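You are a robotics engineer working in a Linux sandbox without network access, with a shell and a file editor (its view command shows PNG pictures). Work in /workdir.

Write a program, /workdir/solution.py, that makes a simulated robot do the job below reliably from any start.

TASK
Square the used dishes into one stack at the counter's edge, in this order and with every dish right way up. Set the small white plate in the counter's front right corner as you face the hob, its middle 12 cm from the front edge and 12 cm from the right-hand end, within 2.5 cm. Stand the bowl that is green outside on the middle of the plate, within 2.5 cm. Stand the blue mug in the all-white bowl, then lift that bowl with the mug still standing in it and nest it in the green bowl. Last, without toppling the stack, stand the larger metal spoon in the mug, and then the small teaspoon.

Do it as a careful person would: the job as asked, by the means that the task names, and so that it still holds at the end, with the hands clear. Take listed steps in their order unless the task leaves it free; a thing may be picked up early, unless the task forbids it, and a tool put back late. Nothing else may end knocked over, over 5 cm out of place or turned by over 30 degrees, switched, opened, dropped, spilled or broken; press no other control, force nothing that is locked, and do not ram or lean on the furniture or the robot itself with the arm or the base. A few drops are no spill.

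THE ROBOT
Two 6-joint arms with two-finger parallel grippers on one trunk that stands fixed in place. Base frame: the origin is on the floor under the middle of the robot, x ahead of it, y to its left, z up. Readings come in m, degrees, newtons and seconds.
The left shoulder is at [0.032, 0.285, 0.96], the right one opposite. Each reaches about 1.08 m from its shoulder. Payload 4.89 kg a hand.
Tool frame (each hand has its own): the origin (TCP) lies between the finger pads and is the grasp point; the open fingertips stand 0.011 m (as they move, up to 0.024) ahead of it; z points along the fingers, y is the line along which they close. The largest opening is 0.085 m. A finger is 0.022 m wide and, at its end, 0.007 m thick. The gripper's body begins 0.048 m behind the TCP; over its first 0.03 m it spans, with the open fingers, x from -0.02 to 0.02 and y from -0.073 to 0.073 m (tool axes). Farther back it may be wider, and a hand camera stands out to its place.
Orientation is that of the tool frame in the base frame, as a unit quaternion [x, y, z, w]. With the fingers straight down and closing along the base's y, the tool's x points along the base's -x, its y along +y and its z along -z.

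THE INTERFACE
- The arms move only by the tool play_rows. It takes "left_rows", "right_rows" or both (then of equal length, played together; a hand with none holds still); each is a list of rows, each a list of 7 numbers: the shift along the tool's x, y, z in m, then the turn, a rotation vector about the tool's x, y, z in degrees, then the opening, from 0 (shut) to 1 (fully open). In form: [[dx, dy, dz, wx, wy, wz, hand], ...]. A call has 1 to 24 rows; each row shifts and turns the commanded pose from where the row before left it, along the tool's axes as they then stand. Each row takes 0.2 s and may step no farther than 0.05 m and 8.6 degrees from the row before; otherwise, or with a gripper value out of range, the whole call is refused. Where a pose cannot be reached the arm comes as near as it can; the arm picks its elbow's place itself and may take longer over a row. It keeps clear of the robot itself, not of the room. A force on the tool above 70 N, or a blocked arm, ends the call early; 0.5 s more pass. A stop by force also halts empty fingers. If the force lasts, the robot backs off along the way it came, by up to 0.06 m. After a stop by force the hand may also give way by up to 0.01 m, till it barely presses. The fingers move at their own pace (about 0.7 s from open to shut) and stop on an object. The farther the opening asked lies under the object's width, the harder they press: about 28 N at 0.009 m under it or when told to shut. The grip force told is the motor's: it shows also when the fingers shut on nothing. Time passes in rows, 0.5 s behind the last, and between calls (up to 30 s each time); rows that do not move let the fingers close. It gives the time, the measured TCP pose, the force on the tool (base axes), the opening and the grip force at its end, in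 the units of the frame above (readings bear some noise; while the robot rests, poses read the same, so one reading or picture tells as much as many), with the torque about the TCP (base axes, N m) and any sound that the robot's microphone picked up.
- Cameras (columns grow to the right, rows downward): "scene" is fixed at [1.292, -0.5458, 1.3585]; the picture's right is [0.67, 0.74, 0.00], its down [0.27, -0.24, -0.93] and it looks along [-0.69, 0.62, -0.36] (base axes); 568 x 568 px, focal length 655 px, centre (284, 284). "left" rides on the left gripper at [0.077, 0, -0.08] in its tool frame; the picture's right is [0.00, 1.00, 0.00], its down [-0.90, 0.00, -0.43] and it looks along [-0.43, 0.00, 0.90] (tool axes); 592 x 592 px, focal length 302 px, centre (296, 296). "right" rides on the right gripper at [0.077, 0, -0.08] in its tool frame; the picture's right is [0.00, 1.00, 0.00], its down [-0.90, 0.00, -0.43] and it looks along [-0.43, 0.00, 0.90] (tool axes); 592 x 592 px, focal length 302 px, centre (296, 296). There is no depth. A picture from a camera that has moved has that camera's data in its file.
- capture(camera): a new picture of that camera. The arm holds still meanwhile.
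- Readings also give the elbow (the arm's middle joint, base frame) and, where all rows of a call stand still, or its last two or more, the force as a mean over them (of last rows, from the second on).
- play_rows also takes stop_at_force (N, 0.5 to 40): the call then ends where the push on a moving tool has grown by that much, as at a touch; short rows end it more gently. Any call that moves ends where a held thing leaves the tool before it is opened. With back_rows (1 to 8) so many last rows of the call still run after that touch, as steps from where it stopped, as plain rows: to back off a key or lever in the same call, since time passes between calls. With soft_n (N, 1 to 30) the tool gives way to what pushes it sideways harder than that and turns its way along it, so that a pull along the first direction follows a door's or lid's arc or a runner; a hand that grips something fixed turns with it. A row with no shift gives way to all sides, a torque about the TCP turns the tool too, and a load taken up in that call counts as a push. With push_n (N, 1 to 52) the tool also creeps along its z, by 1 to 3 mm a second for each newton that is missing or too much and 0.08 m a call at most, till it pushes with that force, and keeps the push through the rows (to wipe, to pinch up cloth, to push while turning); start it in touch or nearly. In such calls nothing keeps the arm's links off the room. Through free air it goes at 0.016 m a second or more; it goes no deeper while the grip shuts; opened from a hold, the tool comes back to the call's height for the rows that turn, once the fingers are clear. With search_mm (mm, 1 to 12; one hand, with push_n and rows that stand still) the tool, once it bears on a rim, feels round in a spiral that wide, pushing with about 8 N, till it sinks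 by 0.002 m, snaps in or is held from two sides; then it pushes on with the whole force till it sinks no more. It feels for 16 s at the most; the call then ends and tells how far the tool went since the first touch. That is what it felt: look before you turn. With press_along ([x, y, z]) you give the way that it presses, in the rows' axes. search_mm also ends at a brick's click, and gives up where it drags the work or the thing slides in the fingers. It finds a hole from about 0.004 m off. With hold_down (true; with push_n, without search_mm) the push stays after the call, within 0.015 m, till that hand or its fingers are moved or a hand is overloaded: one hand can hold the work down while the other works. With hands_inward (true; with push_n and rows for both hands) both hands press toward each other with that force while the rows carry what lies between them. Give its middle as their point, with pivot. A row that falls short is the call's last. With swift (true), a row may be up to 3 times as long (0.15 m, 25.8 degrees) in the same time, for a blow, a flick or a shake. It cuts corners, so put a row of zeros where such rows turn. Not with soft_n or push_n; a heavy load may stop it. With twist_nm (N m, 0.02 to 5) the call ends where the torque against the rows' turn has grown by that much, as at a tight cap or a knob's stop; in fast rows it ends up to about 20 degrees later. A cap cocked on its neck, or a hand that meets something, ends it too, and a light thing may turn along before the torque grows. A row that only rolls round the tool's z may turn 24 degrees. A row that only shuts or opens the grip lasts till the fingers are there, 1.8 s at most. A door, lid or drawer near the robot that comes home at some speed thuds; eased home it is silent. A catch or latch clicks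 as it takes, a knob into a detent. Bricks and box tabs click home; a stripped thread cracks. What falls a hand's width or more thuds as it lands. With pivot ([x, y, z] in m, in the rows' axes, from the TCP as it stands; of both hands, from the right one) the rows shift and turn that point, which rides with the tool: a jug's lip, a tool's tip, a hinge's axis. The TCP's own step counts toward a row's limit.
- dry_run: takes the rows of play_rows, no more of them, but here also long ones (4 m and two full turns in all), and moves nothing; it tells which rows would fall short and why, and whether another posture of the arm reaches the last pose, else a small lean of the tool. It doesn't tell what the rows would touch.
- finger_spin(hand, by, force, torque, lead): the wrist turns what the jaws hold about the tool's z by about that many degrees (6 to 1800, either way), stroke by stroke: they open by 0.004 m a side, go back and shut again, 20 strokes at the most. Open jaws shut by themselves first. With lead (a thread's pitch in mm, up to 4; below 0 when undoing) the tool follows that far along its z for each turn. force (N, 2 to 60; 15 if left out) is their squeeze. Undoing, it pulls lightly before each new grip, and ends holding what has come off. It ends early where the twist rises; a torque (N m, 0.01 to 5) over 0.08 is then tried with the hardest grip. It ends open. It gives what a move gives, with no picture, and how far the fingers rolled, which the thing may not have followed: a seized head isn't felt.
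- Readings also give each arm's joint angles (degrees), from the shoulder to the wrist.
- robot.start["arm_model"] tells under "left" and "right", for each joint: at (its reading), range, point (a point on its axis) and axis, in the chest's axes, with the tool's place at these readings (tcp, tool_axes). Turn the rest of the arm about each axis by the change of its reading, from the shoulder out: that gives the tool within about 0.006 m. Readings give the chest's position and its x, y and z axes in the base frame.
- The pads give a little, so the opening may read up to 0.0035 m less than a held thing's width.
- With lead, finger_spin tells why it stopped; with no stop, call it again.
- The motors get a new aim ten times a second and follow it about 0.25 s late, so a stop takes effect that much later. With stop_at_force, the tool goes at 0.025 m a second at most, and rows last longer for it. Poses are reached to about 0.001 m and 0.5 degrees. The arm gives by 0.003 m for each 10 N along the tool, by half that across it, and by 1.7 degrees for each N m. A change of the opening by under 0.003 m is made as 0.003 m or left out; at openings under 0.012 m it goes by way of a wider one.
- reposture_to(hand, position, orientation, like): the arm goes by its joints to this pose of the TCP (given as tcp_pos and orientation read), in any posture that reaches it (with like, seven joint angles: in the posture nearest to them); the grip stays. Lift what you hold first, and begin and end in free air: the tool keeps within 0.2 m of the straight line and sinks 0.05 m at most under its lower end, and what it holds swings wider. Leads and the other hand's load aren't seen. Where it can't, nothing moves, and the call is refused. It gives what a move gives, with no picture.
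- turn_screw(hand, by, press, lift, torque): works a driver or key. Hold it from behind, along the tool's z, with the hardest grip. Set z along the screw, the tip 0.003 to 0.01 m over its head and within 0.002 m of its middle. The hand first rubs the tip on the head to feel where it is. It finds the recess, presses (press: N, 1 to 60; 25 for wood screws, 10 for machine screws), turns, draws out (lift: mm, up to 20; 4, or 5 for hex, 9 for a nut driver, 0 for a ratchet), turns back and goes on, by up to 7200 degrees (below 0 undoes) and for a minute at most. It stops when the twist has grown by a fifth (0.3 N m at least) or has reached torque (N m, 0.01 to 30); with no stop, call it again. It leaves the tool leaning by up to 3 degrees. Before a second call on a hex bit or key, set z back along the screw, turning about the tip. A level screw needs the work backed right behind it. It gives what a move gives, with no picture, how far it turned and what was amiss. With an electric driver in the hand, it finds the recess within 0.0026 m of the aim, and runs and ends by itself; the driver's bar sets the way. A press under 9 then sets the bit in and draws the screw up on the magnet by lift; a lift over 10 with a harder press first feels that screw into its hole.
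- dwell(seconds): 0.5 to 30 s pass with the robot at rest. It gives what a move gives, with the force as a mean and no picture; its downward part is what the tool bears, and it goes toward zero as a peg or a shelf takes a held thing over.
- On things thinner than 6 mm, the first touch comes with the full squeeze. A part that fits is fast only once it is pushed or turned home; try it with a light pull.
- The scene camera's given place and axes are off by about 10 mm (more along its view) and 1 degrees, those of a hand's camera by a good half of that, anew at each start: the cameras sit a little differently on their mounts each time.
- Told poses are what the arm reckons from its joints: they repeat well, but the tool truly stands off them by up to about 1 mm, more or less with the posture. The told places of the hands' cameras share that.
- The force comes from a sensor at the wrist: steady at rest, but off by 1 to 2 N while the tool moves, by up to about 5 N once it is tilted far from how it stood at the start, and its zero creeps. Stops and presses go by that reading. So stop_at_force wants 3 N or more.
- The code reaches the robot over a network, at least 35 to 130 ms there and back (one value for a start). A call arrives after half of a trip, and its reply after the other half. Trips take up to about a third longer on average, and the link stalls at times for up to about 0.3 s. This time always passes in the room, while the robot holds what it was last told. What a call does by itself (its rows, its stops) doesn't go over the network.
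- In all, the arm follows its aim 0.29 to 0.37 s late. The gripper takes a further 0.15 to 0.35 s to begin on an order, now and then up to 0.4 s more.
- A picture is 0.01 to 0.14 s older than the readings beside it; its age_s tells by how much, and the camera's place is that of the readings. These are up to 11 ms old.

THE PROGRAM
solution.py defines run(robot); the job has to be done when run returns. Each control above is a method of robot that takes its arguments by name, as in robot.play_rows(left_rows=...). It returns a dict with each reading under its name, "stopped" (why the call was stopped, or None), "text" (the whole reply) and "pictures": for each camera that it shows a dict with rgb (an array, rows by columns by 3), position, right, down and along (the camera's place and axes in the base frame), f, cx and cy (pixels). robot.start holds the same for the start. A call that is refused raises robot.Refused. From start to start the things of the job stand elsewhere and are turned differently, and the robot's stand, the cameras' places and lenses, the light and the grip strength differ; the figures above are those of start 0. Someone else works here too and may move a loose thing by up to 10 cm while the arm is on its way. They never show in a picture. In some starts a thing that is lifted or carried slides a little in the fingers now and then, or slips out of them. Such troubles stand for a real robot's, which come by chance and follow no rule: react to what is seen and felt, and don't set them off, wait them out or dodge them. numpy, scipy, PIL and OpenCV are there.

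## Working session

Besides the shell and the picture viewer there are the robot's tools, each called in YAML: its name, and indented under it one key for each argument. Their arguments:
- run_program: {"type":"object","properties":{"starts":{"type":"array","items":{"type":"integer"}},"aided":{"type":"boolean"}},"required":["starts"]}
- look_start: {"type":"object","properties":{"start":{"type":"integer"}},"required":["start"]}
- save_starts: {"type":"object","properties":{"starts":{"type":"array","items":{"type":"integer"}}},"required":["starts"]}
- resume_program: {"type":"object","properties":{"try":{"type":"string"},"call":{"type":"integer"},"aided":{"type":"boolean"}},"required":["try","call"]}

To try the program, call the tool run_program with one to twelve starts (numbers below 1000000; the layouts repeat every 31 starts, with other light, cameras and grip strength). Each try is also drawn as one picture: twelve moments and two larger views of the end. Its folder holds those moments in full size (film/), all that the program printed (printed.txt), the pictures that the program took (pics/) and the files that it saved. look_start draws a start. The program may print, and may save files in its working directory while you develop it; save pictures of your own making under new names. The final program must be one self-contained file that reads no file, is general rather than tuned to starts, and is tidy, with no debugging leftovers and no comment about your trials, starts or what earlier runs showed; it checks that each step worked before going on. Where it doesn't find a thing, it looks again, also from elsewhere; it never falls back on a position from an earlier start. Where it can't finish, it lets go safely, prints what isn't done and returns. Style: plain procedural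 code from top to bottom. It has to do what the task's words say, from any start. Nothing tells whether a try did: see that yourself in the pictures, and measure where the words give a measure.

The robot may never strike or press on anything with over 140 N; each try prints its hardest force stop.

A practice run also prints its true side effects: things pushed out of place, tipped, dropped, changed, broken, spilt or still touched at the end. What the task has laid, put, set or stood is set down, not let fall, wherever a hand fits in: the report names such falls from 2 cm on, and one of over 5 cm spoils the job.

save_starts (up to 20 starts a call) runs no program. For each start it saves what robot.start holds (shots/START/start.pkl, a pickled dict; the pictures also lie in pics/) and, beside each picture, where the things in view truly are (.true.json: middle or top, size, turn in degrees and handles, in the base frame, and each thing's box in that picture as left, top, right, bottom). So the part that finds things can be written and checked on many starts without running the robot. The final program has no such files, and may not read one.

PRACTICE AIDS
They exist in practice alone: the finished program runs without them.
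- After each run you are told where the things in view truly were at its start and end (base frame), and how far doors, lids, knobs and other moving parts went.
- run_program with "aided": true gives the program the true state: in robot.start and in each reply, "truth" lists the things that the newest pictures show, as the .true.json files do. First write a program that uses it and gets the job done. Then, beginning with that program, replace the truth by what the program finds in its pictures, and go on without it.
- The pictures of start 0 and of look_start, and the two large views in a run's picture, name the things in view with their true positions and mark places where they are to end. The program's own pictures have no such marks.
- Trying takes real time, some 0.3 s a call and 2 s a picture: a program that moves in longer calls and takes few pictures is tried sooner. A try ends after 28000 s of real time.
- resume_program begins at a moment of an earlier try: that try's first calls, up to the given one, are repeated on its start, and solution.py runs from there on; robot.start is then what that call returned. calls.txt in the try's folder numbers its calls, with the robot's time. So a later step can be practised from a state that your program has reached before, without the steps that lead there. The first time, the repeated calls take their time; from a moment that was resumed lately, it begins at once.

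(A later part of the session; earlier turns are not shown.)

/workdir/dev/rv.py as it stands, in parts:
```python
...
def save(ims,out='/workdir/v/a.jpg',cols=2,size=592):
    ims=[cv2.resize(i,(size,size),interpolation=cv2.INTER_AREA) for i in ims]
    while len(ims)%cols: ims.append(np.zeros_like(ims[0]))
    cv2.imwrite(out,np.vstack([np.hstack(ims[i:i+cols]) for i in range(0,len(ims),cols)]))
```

View /workdir/runs/043_start55/film.png

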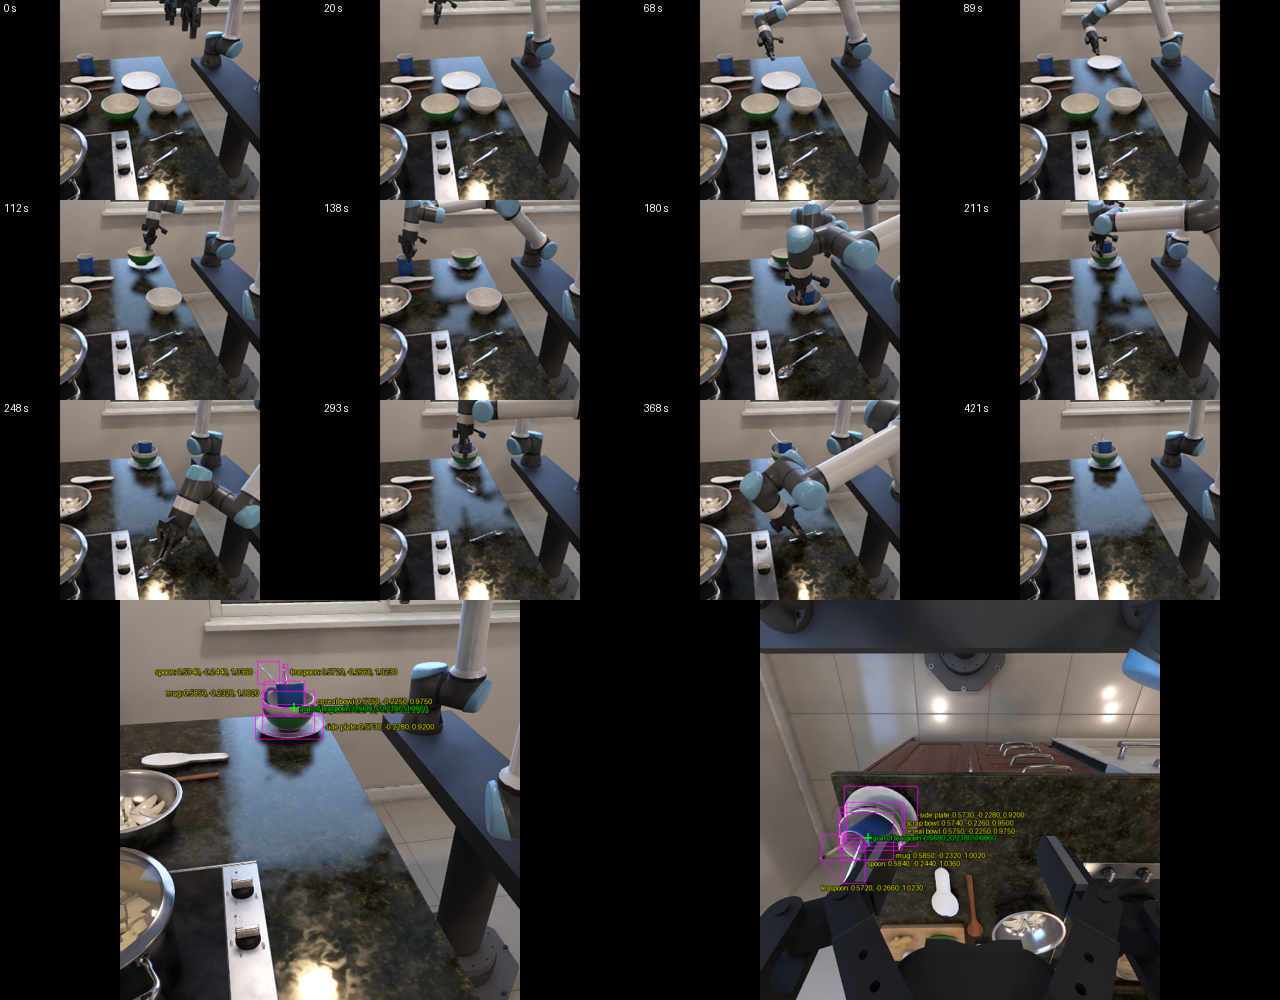

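```bash
cd /workdir && ls runs/043_start55 runs/043_start55/film && python3 - <<'E'
from PIL import Image, ImageDraw
import glob
rs=sorted(glob.glob('runs/043_*')+glob.glob('runs/044_*'))
W=Image.new('RGB',(4*400,3*400))
for i,r in enumerate(rs):
    f=sorted(glob.glob(r+'/film/*'))
    im=Image.open(r+'/film.png').convert('RGB')
    t=im.crop((120,600,520,1000))
    ImageDraw.Draw(t).text((4,4),r,fill=(255,255,0))
    W.paste(t,((i%4)*400,(i//4)*400))
W.save('dev/ends12.png')
E
grep -h "front strip" -r shots/24 2>/dev/null | head -3; ls shots | tr '\n' ' '; cmp solution.py dev/final_v2.py && echo same
```

```text
runs/043_start55:
calls.txt
film
film.png
pics
printed.txt
solution.py

runs/043_start55/film:
00_0s.png
01_20s.png
02_68s.png
03_89s.png
04_112s.png
05_138s.png
06_180s.png
07_211s.png
08_248s.png
09_293s.png
10_368s.png
11_421s.png
0 1 10 11 12 13 14 15 16 17 18 19 2 3 4 5 6 7 8 9 same
```

View /workdir/dev/ends12.png

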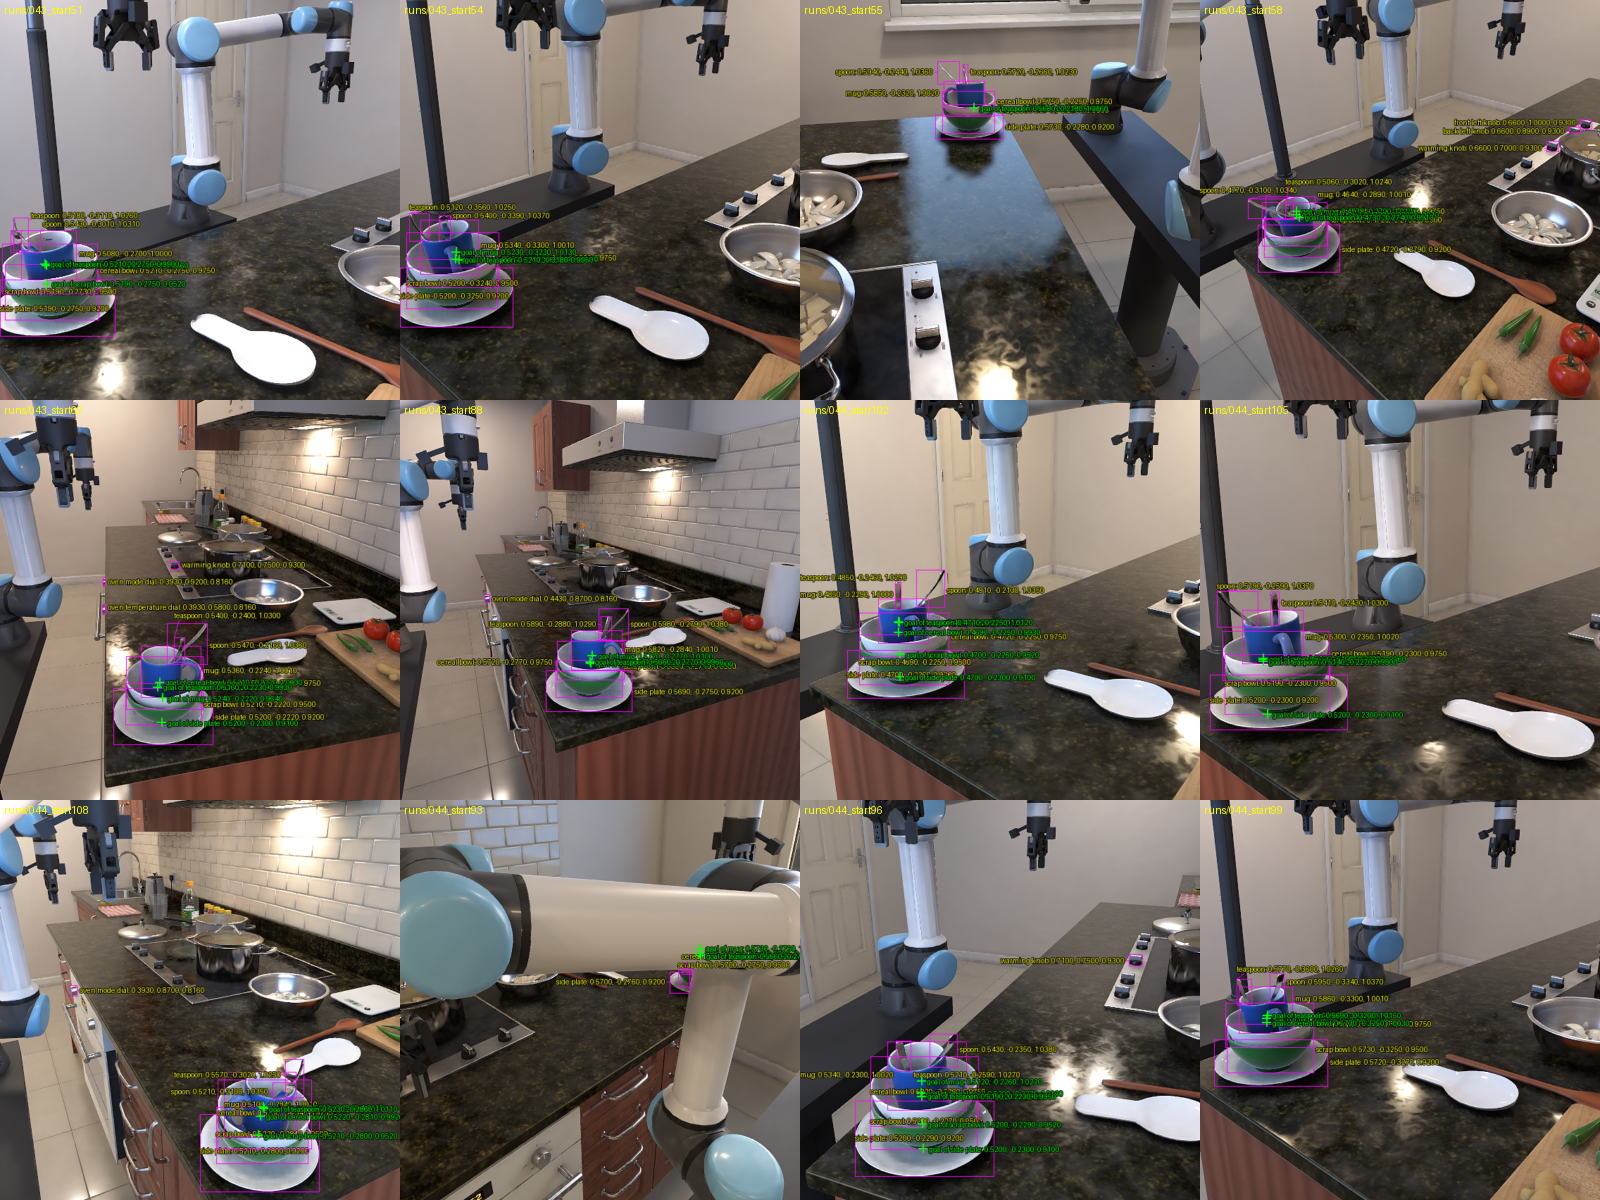

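View /workdir/runs/044_start93/film.png

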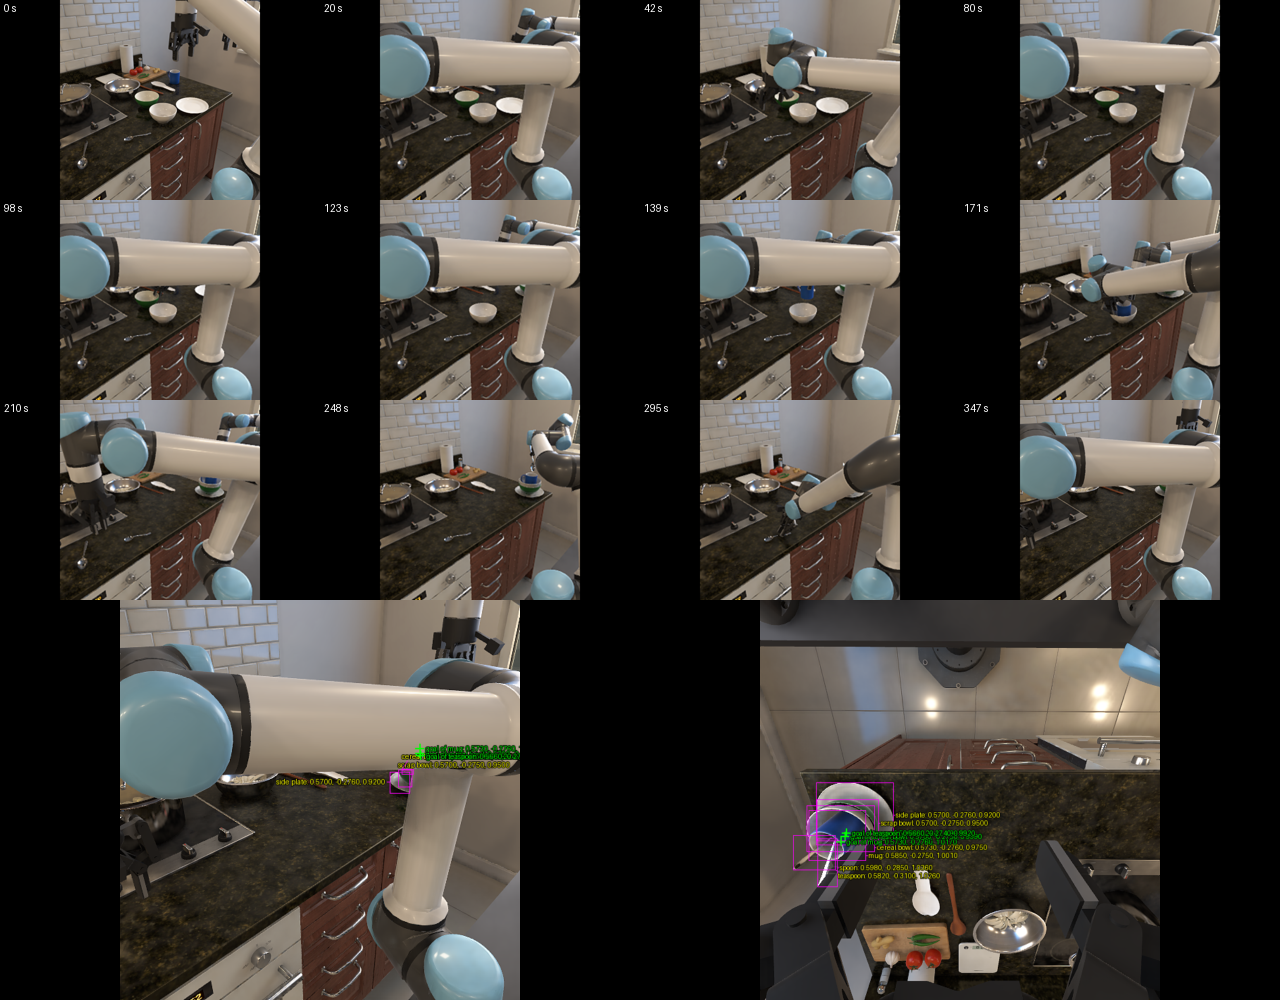

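look_start:
  start: 55

```text
time: 0.0
left_tcp_pos: [0.489, 0.2741, 1.2509]
left_orientation: [0.001, 1.0, 0.0, 0.0]
left_wrist_force: [0.0, 0.0, 0.0]
left_torque: [0.0, 0.0, 0.0]
left_grip_width: 0.0852
left_gripper_force: 0.0
left_joint angles: [1.6, -5.9, 0.0, 79.6, 73.7, 90.0, 1.5]
left_elbow: [0.0159, 0.4139, 1.3832]
right_tcp_pos: [0.4631, -0.1004, 1.1958]
right_orientation: [-0.001, 1.0, 0.001, 0.0]
right_wrist_force: [0.0, 0.0, 0.0]
right_torque: [0.0, 0.0, 0.0]
right_grip_width: 0.0852
right_gripper_force: 0.0
right_joint angles: [23.3, 1.1, 0.0, 81.2, 82.3, 90.0, 23.2]
right_elbow: [0.0649, -0.4099, 1.3849]
chest position: [-0.0, -0.0001, 0.9601]
chest axes: [[1.0, -0.0002, 0.0], [0.0002, 1.0, 0.0], [0.0, 0.0, 1.0]]
pictures: runs/045_start55/pics/000_scene.png, runs/045_start55/pics/000_right.png, runs/045_start55/pics/000_left.png
```

```bash
cd /workdir && sed -n 520,1040p solution.py
```

```text
    radii = np.r_[HAND_BALLS[:, 3], ARM_RADII]
    apart = norm(balls[..., :15, None, :] - others[..., None, :, :]) - radii[:15, None] - radii
    apart[..., :10, :10] += 0.04
    folded = norm(balls[..., :10, None, :] - balls[..., None, 13:, :]) - radii[:10, None] - radii[13:]
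    spare = np.minimum(angles - JOINT_RANGE[:, 0], JOINT_RANGE[:, 1] - angles).min(-1)
    return np.where((apart.min((-1, -2)) > 0.06) & (folded.min((-1, -2)) > 0.01), spare, -1)


def obstacles(w, skip):
    """What stands on the counter, as upright cylinders: x, y, the height of the top and the radius."""
    found = [[*rim.middle, RADIUS[name]] for name, rim in w.rim.items() if name not in skip]
    if MUG in w.rim and MUG not in skip:
        mouth = w.rim[MUG].middle
        found.append([*(mouth + 0.06 * heading(w.handle) - 0.012 * UP), 0.018])
        found += [[*(mouth + 0.055 * heading(lean) + 0.07 * UP), 0.025]
                  for name, lean in w.standing.items() if name not in skip]
    return np.array(found).reshape(-1, 4)


def gaps(w, middles, radii, depths, skip):
    """The level and the upright gap from each part to each obstacle, the counter and its back first.

    A part reaches by its radius to the sides and by its depth downwards.
    """
    things = obstacles(w, skip)
    level = np.concatenate([BACK_ROOM[:, 0] - ((middles - w.corner) @ w.inward)[..., None],
                            norm(middles[..., None, :2] - things[:, :2]) - things[:, 3]], -1)
    upright = (middles[..., 2] - depths)[..., None] - np.r_[w.top + BACK_ROOM[:, 1], things[:, 2]]
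    return level - radii[:, None], upright


def body_gaps(w, balls, skip):
    """The gaps of the hand, wrist and forearm. Only the arm is kept above the tallest pots."""
    radii = np.r_[HAND_BALLS[:, 3], ARM_RADII[:5]]
    level, upright = gaps(w, balls[..., :15, :], radii, radii, skip)
    upright[..., :8, 3] = upright[..., 9, 3] = 1
    return level, upright


def strain(w, hand, pos, rot, skip=()):
    """The cost of tool poses for being tight, awkward or stretched (inf if impossible), and their joint angles."""
    angles, balls = posture(hand, pos, rot)
    spare = freedom(angles, balls, posture(other(hand), *other_pose(w, hand))[1])
    level, upright = body_gaps(w, balls, skip)
    upright[..., :6, :3] = upright[..., 6, 0] = 1
    room = np.maximum(level, upright).min((-1, -2))
    cost = np.clip(1 - spare / 30, 0, 1) ** 2 + np.clip(1 - room / 0.03, 0, None) ** 2
    cost += 3 * np.clip((47 - angles[..., 2]) / 36, 0, 1) ** 2
    return np.where((spare > 3) & (room > -0.012), cost, np.inf), angles


# ---------------------------------------------------------------- moving

def tcp(w, hand):
    return np.array(w.read[hand + '_tcp_pos']), Rotation.from_quat(w.read[hand + '_orientation']).as_matrix()


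def working(w):
    return [hand for hand in (w.busy, w.helper) if hand]


def alongside(pos, rot, second):
    """The poses of a second hand that keeps its place and axes in those of the first."""
    return pos + rot @ second[0], rot @ second[1]


def sweep(start, begin, pos, rot, spin=0, bow=0, lever=0):
    """Poses from one to another, turning about the upright by spin more than needed.

    The point that lies lever behind the TCP goes straight, or bowed sideways.
    """
    quaternion = Rotation.from_matrix(rot @ begin.T).as_quat()
    twist = wrap(np.degrees(2 * np.arctan2(quaternion[2], quaternion[3])))
    swing = Rotation.from_matrix(turn(UP, -twist) @ rot @ begin.T).as_rotvec()
    count = int(max(norm(pos - start) / 0.015, abs(twist + spin) / 4, np.degrees(norm(swing)) / 4)) + 2
    share = np.linspace(0, 1, count)[:, None]
    turns = Rotation.from_rotvec(np.radians(twist + spin) * share * UP) * Rotation.from_rotvec(share * swing)
    axes = turns.as_matrix() @ begin
    first, last = start - lever * begin[:, 2], pos - lever * rot[:, 2]
    pivots = first + share * (last - first) + bow * np.sin(np.pi * share) * np.cross(UP, last - first)
    return pivots + lever * axes[..., 2], axes


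def route(w, hand, start, begin, pos, rot, second=None):
    """The lowest way from one pose to another that leaves room under the hand and its load, or None.

    A second hand that goes along is given by its place and axes in the first one's axes.
    """
    load = w.load
    margin, skip = (0.015, load.skip) if load else (0.03, ())
    best = (np.inf, None)
    for spin, bow, lever in itertools.product((0, 360, -360), (0, 0.12, -0.12, 0.25, -0.25), (0, WRIST)):
        places, axes = sweep(start, begin, pos, rot, spin, bow, lever)
        level, upright = body_gaps(w, posture(hand, places, axes)[1], skip)
        lift = np.where(level < margin, margin - upright, 0).max((1, 2)).clip(0)
        cost = abs(spin) / 720 + abs(bow) / 20 + lever / 5
        if load:
            middles = places[:, None] + np.einsum('nij,kj->nki', axes, load.parts[:, :3])
            level, upright = gaps(w, middles, load.parts[:, 3], load.parts[:, 4], skip)
            upright[..., 3] = 1
            upright[..., 0] -= 0.015
            lift = np.maximum(lift, np.where(level < 0.012, margin - upright, 0).max((1, 2)))
            inside = np.minimum((middles - w.corner) @ w.inward, (middles - w.corner) @ w.along).mean(1)
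            cost += np.clip(0.13 - inside, 0, None).mean()
        else:
            lift = np.maximum(lift, w.top + HEIGHT[MUG] + 0.045 - places[:, 2])
        index = np.arange(len(lift))
        places = places + (lift - 0.012 * np.abs(index - index[:, None])).max(1)[:, None] * UP
        places, axes = np.vstack([start, places, pos]), np.concatenate([[begin], axes, [rot]])
        angles, balls = posture(hand, places, axes)
        beside = posture(other(hand), *(alongside(places, axes, second) if second else other_pose(w, hand)))
        spare = freedom(angles, balls, beside[1])
        if second:
            angles, spare = np.hstack([angles, beside[0]]), np.minimum(spare, freedom(*beside, balls))
        cost += places[:, 2].mean()
        if spare[3:].min() > 0 and np.abs(np.diff(angles, axis=0)).max() < 60 and cost < best[0]:
            best = (cost, (places, axes))
    return best[1]


def play(w, rows, **options):
    """Play each hand's rows as far as they reach; tell whether a touch ended them. Any other stop is trouble."""
    for first in range(0, max(map(len, rows.values())), 24):
        w.read = w.robot.play_rows(**{hand + '_rows': rows[hand][first:first + 24] for hand in rows}, **options)
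        stopped = w.read['stopped'] or ''
        if w.load and all(w.read[hand + '_grip_width'] < 0.001 for hand in rows):
            name = w.load.name
            lose_load(w)
            raise Trouble(f'the {name} slipped out of the fingers')
        if 'as much as was asked' in stopped:
            return True
        if stopped:
            raise Trouble('an arm was stopped')
        if 'out of reach' in w.read['text']:
            break
    return False


def rows_through(places, axes, opening):
    turns = Rotation.from_matrix(axes)
    return np.column_stack([turns[:-1].inv().apply(np.diff(places, axis=0)),
                            (turns[:-1].inv() * turns[1:]).as_rotvec(degrees=True),
                            np.full(len(places) - 1, opening)]).tolist()


def helper_trim(w):
    """The shift that brings the second hand on a load level again and eases its push against the first."""
    place = alongside(*tcp(w, w.busy), w.load.second)[0]
    apart = unit(place - tcp(w, w.busy)[0])
    push = np.subtract(w.read[w.helper + '_wrist_force'], w.read[w.busy + '_wrist_force']) @ apart / 2
    return (place - tcp(w, w.helper)[0]) * UP + 0.0003 * push * apart


def follow(w, hand, places, axes, step, touch=None):
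    """Take the tool through poses by rows of up to step; tell whether a push of touch newtons ended it.

    A second hand on the load goes along.
    """
    turns = Rotation.from_matrix(axes)
    swings = np.degrees((turns[:-1].inv() * turns[1:]).magnitude())
    effort = np.maximum(norm(np.diff(places, axis=0)) / step, swings / min(7.5, 250 * step))
    effort = np.r_[0, np.cumsum(effort + 1e-6)]
    paces = np.ones(int(effort[-1]) + 1)
    if touch is None:
        paces = np.r_[0.3, 0.65, paces[1:], 0.65, 0.3]
    marks = np.minimum(np.r_[0, np.cumsum(paces)] / paces.sum(), 1) * effort[-1]
    places = np.column_stack([np.interp(marks, effort, part) for part in places.T])
    axes = Slerp(effort, turns)(marks).as_matrix()
    rows = {hand: rows_through(places, axes, w.opening[hand])}
    if w.load and w.load.second:
        places, axes = alongside(places, axes, w.load.second)
        places += helper_trim(w) * np.linspace(0, 1, len(places))[:, None]
        rows[w.helper] = rows_through(places, axes, w.opening[w.helper])
    return play(w, rows, **({'stop_at_force': touch} if touch else {}))


def slide(w, hand, pos, rot=None, step=0.015, touch=None):
    """Move the tool straight to a pose; tell whether it was stopped by a touch."""
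    start, begin = tcp(w, hand)
    return follow(w, hand, *sweep(start, begin, pos, begin if rot is None else rot), step, touch)


def untangle(w, hand, step):
    """Draw in a hand that is stretched out high up, and turn its fingers down over the middle of the counter."""
    start, side = tcp(w, hand)[0], rest_pose(hand)[0] * Y
    if start[2] > w.top + 0.2:
        slide(w, hand, start + 0.06 * unit((side / 2 - start) * FLAT), touch=5)
    midway = np.array([0.55, 0.3 if hand == 'left' else 0, w.top + 0.25])
    way = route(w, hand, *tcp(w, hand), midway, tool(bearing(midway - side)))
    if way is not None:
        follow(w, hand, *way, step)


def travel(w, hand, pos, rot):
    """Bring a hand to a pose over whatever lies between. The other hand rests unless the two work together."""
    if not w.helper:
        if w.busy == other(hand):
            rest(w)
        w.busy = hand
    second = w.load and w.load.second
    step = 0.015 if second else 0.022 if w.load else 0.04
    way = route(w, hand, *tcp(w, hand), pos, rot, second)
    if way is None and not (w.load and w.load.name in RADIUS):
        untangle(w, hand, step)
        way = route(w, hand, *tcp(w, hand), pos, rot)
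    if way is None:
        raise Trouble(f'the {hand} arm has no way to go')
    follow(w, hand, *way, step)
    if norm(tcp(w, hand)[0] - pos) > 0.015 or np.trace(tcp(w, hand)[1].T @ rot) < 2.98:
        raise Trouble(f'the {hand} arm fell short')


def rest_helper(w):
    if w.helper:
        travel(w, w.helper, *rest_pose(w.helper))
        w.helper = None


def rest(w):
    """Put the working hands aside."""
    rest_helper(w)
    if w.busy:
        travel(w, w.busy, *rest_pose(w.busy))
        w.busy = None


def set_fingers(w, opening):
    """Open or shut the working hands."""
    w.opening.update(dict.fromkeys(working(w), opening))
    play(w, dict.fromkeys(working(w), [[0, 0, 0, 0, 0, 0, opening]] * 3))


def gripping(w):
    """Whether the working hands have shut on something thin."""
    return all(0.0015 < w.read[hand + '_grip_width'] < 0.016 for hand in working(w))


def back_off(w, distance=0.045):
    for hand in working(w):
        pos, rot = tcp(w, hand)
        slide(w, hand, pos - distance * rot[:, 2])


def look(w, hand):
    view = make_view(hand, w.robot.capture(camera=hand)['pictures'][hand], w.read[hand + '_grip_width'])
    remount(view, w.mounts[hand])
    return view


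def look_at(w, place, distance, pitch, avoid=()):
    """A picture of a place, from a heading well away from those to avoid; also that heading.

    Towards the back of the counter the hand stays above the tallest pots.
    """
    sight = unit(np.array([-0.22, 0, 1]))
    options = list(itertools.product(range(-180, 180, 20), (0, 12, 24)))
    rot = np.array([tool(yaw, pitch + more) for yaw, more in options])
    pos = place - rot @ (distance * sight + CAMERA)
    depth, height = BACK_ROOM[-1]
    pos[:, 2] = np.maximum(pos[:, 2], ((pos - w.corner) @ w.inward > depth - 0.07) * (w.top + height + 0.04))
    penalty = [more / 10 + 3 * sum(abs(wrap(yaw - used)) < 50 for used in avoid) for yaw, more in options]
    choices = []
    for hand in HANDS:
        cost, angles = strain(w, hand, pos, rot)
        turning = np.abs(angles - posture(hand, *tcp(w, hand))[0]).max(1)
        cost = np.nan_to_num(cost + penalty + turning / 180 + (hand != w.busy), nan=np.inf, posinf=np.inf)
        choices.append((cost.min(), hand, cost.argmin()))
    cost, hand, best = min(choices)
    if np.isinf(cost):
        return None, 0
    travel(w, hand, pos[best], rot[best])
    return look(w, hand), options[best][0]


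# ---------------------------------------------------------------- keeping track of the dishes

def survey(w):
    """Look over the counter with both hands; learn the cameras' mounts, the counter and the dishes."""
    tour = {'right': [(0.50, -0.22, 1.20, 0, 0), (0.56, -0.36, 1.16, 65, 10), (0.66, -0.25, 1.16, 0, -20),
                      (0.62, -0.10, 1.16, -65, 5), (0.72, -0.28, 1.16, 0, 15)],
            'left': [(0.52, 0.18, 1.20, 0, 0), (0.52, 0.36, 1.15, 65, 5), (0.60, 0.48, 1.14, 0, -20),
                     (0.54, 0.58, 1.16, -65, 10), (0.50, 0.45, 1.14, 0, 15)]}
    views = [make_view(hand, w.read['pictures'][hand], w.read[hand + '_grip_width']) for hand in HANDS]
    slide(w, 'left', *rest_pose('left'), step=0.04)
    for shift in (0 * X, 0.05 * UP - 0.08 * X, 0.03 * (X - Y + UP)):
        for hand, stops in tour.items():
            for *place, yaw, pitch in stops:
                slide(w, hand, place + shift, tool(yaw, pitch), step=0.04)
                views.append(look(w, hand))
            slide(w, hand, *rest_pose(hand), step=0.04)
        counter = calibrate(views)
        corner = counter and find_corner(views, counter[0], counter[2])
        if corner:
            break
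    else:
        raise Trouble("the counter's corner is not to be seen")
    (w.top, w.mounts, _), (w.corner, w.inward, w.along) = counter, corner
    for name in (MUG, GREEN, WHITE, PLATE):
        middle = w.corner + 0.3 * w.inward + 0.5 * w.along + HEIGHT[name] * UP
        spot_dish(w, views[2:], name, middle, 0.7)


def unhidden(w, view, name, level):
    """The view without what the other dishes hide of a rim at this level, and without the plate's rim."""
    free = view.free.copy()
    for cover, rim in w.rim.items():
        above = min(HEIGHT[cover], rim.middle[2] - level)
        body = np.vstack([ring(cover, depth, 0.003) for depth in np.linspace(0, max(above, 0), 4)])
        pixels = project(view, placed(body, np.r_[rim.middle, np.cross(UP, rim.axis)[:2]]))
        pixels = pixels[(pixels != -99).all(1)].clip(-3000, 3000)
        if cover == name or not len(pixels):
            continue
        outline = cv2.convexHull(pixels.astype(np.int32))
        if above > 0.01:
            cv2.fillConvexPoly(free, outline, 0)
        elif cover == PLATE:
            cv2.polylines(free, [outline], True, 0, 7)
    return SimpleNamespace(**{**vars(view), 'free': free})


def looks_like(w, views, name, rim):
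    """Whether a rim belongs to this dish, by its outer colour or else by where the dishes were."""
    if name == PLATE:
        return True
    share = wall_share(views, name, rim.middle, is_blue if name == MUG else is_green)
    if share is not None:
        return share < 0.25 if name == WHITE else share > 0.35
    return name in w.rim and norm((rim.middle - w.rim[name].middle) * FLAT) < 0.12


def spot_dish(w, views, name, middle=None, span=0.13):
    """Find a dish where it was, or else near there on the same level; note it and tell whether it was found."""
    known = middle is None
    middle = w.rim[name].middle if known else middle
    views = [unhidden(w, view, name, middle[2]) for view in views]

    def guesses():
        if known:
            yield middle
        if span:
            yield from rim_candidates(views, RADIUS[name], middle[2], middle, span)

    for guess in guesses():
        near = [view for view in views if norm((view.eye - guess) * FLAT) < max(2 * (view.eye - guess)[2], 0.3)]
        rim = fit_rim(near, name, guess, loose=0.003, tilt=4, least=50 if guess is middle else 70)
        unmoved = known and norm(rim.middle - middle) < 0.006
        if (rim.support > 0.5 and abs(rim.middle[2] - guess[2]) < 0.012
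                and (unmoved or looks_like(w, near, name, rim))):
            rim.middle[2] = middle[2]
            if name == MUG:
                stayed = name in w.rim and norm(rim.middle - w.rim[name].middle) < 0.006
                w.mug_views = w.mug_views + near if stayed else near
                w.handle = handle_bearing(w.mug_views, rim.middle, w.handle)
            w.rim[name] = rim
            w.unsure.discard(name)
            return True
    return False


def lookouts(w, last):
    """Places to search: round the last known one from three sides, then all along the counter, anew each time."""
    row = [w.corner + depth * w.inward + run * w.along
           for depth in (0.09, 0.25, 0.42) for run in np.arange(0.1 + 0.07 * (len(w.troubles) % 3), 1.3, 0.21)]
    if last is None:
        return row
    return [last] * 3 + sorted(row, key=lambda place: norm(place - last))


def search_dish(w, name):
    """Look for a dish with an empty hand, from one place after another."""
    last = w.rim[name].middle if name in w.rim else None
    level = w.top + HEIGHT[name]
    used = []
    for place in lookouts(w, last):
        view, yaw = look_at(w, place if place is last else place * FLAT + level * UP, 0.27, 18,
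                            used if place is last else ())
        used.append(yaw)
        if view and (last is not None and spot_dish(w, [view], name, span=0)
                     or BASE_OF.get(name) in w.rim and spot_dish(w, [view], name, seat(w, name), 0.04)
                     or spot_dish(w, [view], name, place * FLAT + level * UP, 0.2)):
            return
    raise Trouble(f'the {name} is nowhere to be seen')


def follow_load(w):
    """Bring the record of the carried dishes up to date with the hand."""
    pos, rot = tcp(w, w.busy)
    for name, middle in w.load.rims.items():
        w.rim[name] = SimpleNamespace(middle=pos + rot @ middle, axis=UP)
    if MUG in w.load.rims:
        w.handle = bearing(rot @ w.load.handle)


def note_load(w, name):
    """Record how a dish, what it bears and a helping hand sit in the working hand, and the room that is needed."""
    pos, rot = tcp(w, w.busy)
    second = w.helper and (rot.T @ (tcp(w, w.helper)[0] - pos), rot.T @ tcp(w, w.helper)[1])
    rims = {dish: rot.T @ (w.rim[dish].middle - pos) for dish in CARRIED[name]}
    parts = [[*rims[name], RADIUS[name], HEIGHT[name] + 0.01 * (name != MUG)]]
    handle = rot.T @ heading(w.handle)
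    if name == MUG:
        parts.append([*(rims[name] + 0.06 * handle), 0.018, 0.08])
    w.load = SimpleNamespace(name=name, skip=tuple(rims), rims=rims, handle=handle, parts=np.array(parts),
                             second=second)


def settle(w, level):
    """Note that the load now stands upright with its rim at a level, and is to be looked at."""
    sink = w.rim[w.load.name].middle[2] - level
    for name in w.load.skip:
        w.rim[name] = SimpleNamespace(middle=w.rim[name].middle - sink * UP, axis=UP)
    w.unsure.update(w.load.skip)


def lose_load(w):
    """The load has left the hand: it is to be looked for below, on the counter or, for a spoon, in the mug."""
    name, (pos, rot) = w.load.name, tcp(w, w.busy)
    if name in RADIUS:
        follow_load(w)
        settle(w, w.top + HEIGHT[name])
    else:
        w.spoon_place[name] = pos * FLAT + w.top * UP
        if norm((pos + rot @ w.load.tip - w.rim[MUG].middle) * FLAT) < RADIUS[MUG]:
            w.standing[name] = bearing(rot[:, 2])
            w.unsure.add(name)
    w.load = w.attempt = None


# ---------------------------------------------------------------- moving the dishes

BASE_OF = {GREEN: PLATE, MUG: WHITE, WHITE: GREEN}
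CARRIED = {PLATE: (PLATE,), GREEN: (GREEN,), MUG: (MUG,), WHITE: (WHITE, MUG)}
# How far a dish's rim stands above that of the dish under it.
RISE = {GREEN: 0.054, MUG: 0.0405, WHITE: 0.025}
# Rim grips: the radius, the fingers' inward tilt and how deep they reach.
RIM_GRIP = {GREEN: (0.0725, 20, 0.02), MUG: (0.0365, 0, 0.028), WHITE: (0.0728, 21, 0.019)}
DISH_OPENING = {PLATE: 0.19, GREEN: 0.32, MUG: 0.3, WHITE: 0.25}
# The angles by which a dish may be turned on its way.
SPINS = np.arange(-120, 121, 15)


def seat(w, name, handle=0):
    """Where a dish's rim belongs. The mug stands a little off the middle, to leave room for its handle."""
    if name == PLATE:
        return w.corner + 0.12 * (w.inward + w.along) + HEIGHT[PLATE] * UP
    return w.rim[BASE_OF[name]].middle + RISE[name] * UP - (name == MUG) * 0.0065 * heading(handle)


def in_place(w, name, slack=0.014):
    off = w.rim[name].middle - seat(w, name, w.handle)
    return norm(off * FLAT) < slack + 0.008 * (name == MUG) and abs(off[2]) < 0.005


def dish_grips(w, name):
    """Ways to take a dish: the TCP from the middle of its rim, tool axes, the way in, and a penalty."""
    grips = []
    for angle, side in itertools.product(range(-180, 180, 10), (1, -1)):
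        out = heading(angle)
        if name == PLATE:
            rot = tool(angle + 180, 60, 90 * side)
            under = 0.0912 * out + (0.0023 - HEIGHT[PLATE]) * UP
            grips.append((under - rot @ [0, -0.015 * np.sign(rot[2, 1]), FINGERTIP], rot, -0.04 * out, 0))
            continue
        radius, tilt, depth = RIM_GRIP[name]
        from_handle = abs(wrap(angle - w.handle))
        penalty = 0
        if name == MUG and from_handle < 65:
            continue
        if name == WHITE:
            crowding = (w.rim[MUG].middle - w.rim[WHITE].middle) @ out
            penalty = max(crowding, 0) * 120 + 5 * (from_handle < 55)
        for lean in range(-45, 46, 15) if name == MUG else (0,):
            rot = tool(angle + 180, tilt, 90 * side) @ turn(Y, lean)
            grips.append((radius * out + (depth - FINGERTIP) * rot[:, 2], rot, 0.045 * rot[:, 2],
                          penalty + abs(lean) / 60))
    return [np.array(column) for column in zip(*grips)]


def shunned(w, name, hand, axes):
    """A penalty for tool axes like those with which this step has come to grief."""
    failed = [rot for *step, rot in w.mishaps if step == [name, hand]]
    return sum(0.4 * (np.einsum('ij,nij->n', rot, axes) > 2.85) for rot in failed)


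def grip_costs(w, name, hand, grips):
    """How awkward each grip is for a hand, from taking a dish to setting it on its seat, for each of the SPINS."""
    offsets, axes, ways, penalty = grips
    skip = CARRIED[name] + ((GREEN,) if name == WHITE else ())
    middle, target = w.rim[name].middle, seat(w, name, w.handle)
    cost, angles = strain(w, hand, middle + offsets, axes, CARRIED[name])
    cost += strain(w, hand, middle + offsets - ways + 0.07 * UP, axes, CARRIED[name])[0] / 2
    cost += penalty + shunned(w, name, hand, axes)
    costs = []
    for spin in SPINS:
        spun = turn(UP, spin)
        places = target + offsets @ spun.T
        low, ends = strain(w, hand, places, spun @ axes, skip)
        high = strain(w, hand, places - ways @ spun.T + 0.08 * UP, spun @ axes, skip)[0]
        unwound = np.abs((ends - angles)[:, 5]) < abs(spin) + 110
        costs.append(np.where(unwound, cost + low + high / 2 + abs(spin) / 200, np.inf))
    return np.array(costs) + 0.1 * (hand != w.busy)


def cheapest(costs):
    """The indices of the least finite costs, the least first."""
    order = np.argsort(costs, None)[:min(np.isfinite(costs).sum(), 60)]
    return list(zip(*np.unravel_index(order, costs.shape)))


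def plan_dish(w, name):
    """The least awkward way to take a dish and to set it on its seat, turned if that helps.

    The bowl with the mug may pry one hand open, so it is taken from the left and the right if both hands
    reach it. For that the mug's handle is best turned to the front or the back.
    """
    offsets, axes, ways, _ = grips = dish_grips(w, name)
    costs = np.array([grip_costs(w, name, hand, grips) for hand in HANDS])
    if name == MUG:
        costs += heading(w.handle + SPINS)[:, 1:2] ** 4
    choices = [(SPINS[spin], {HANDS[hand]: k}) for hand, spin, k in cheapest(costs)]
    if name == WHITE:
```

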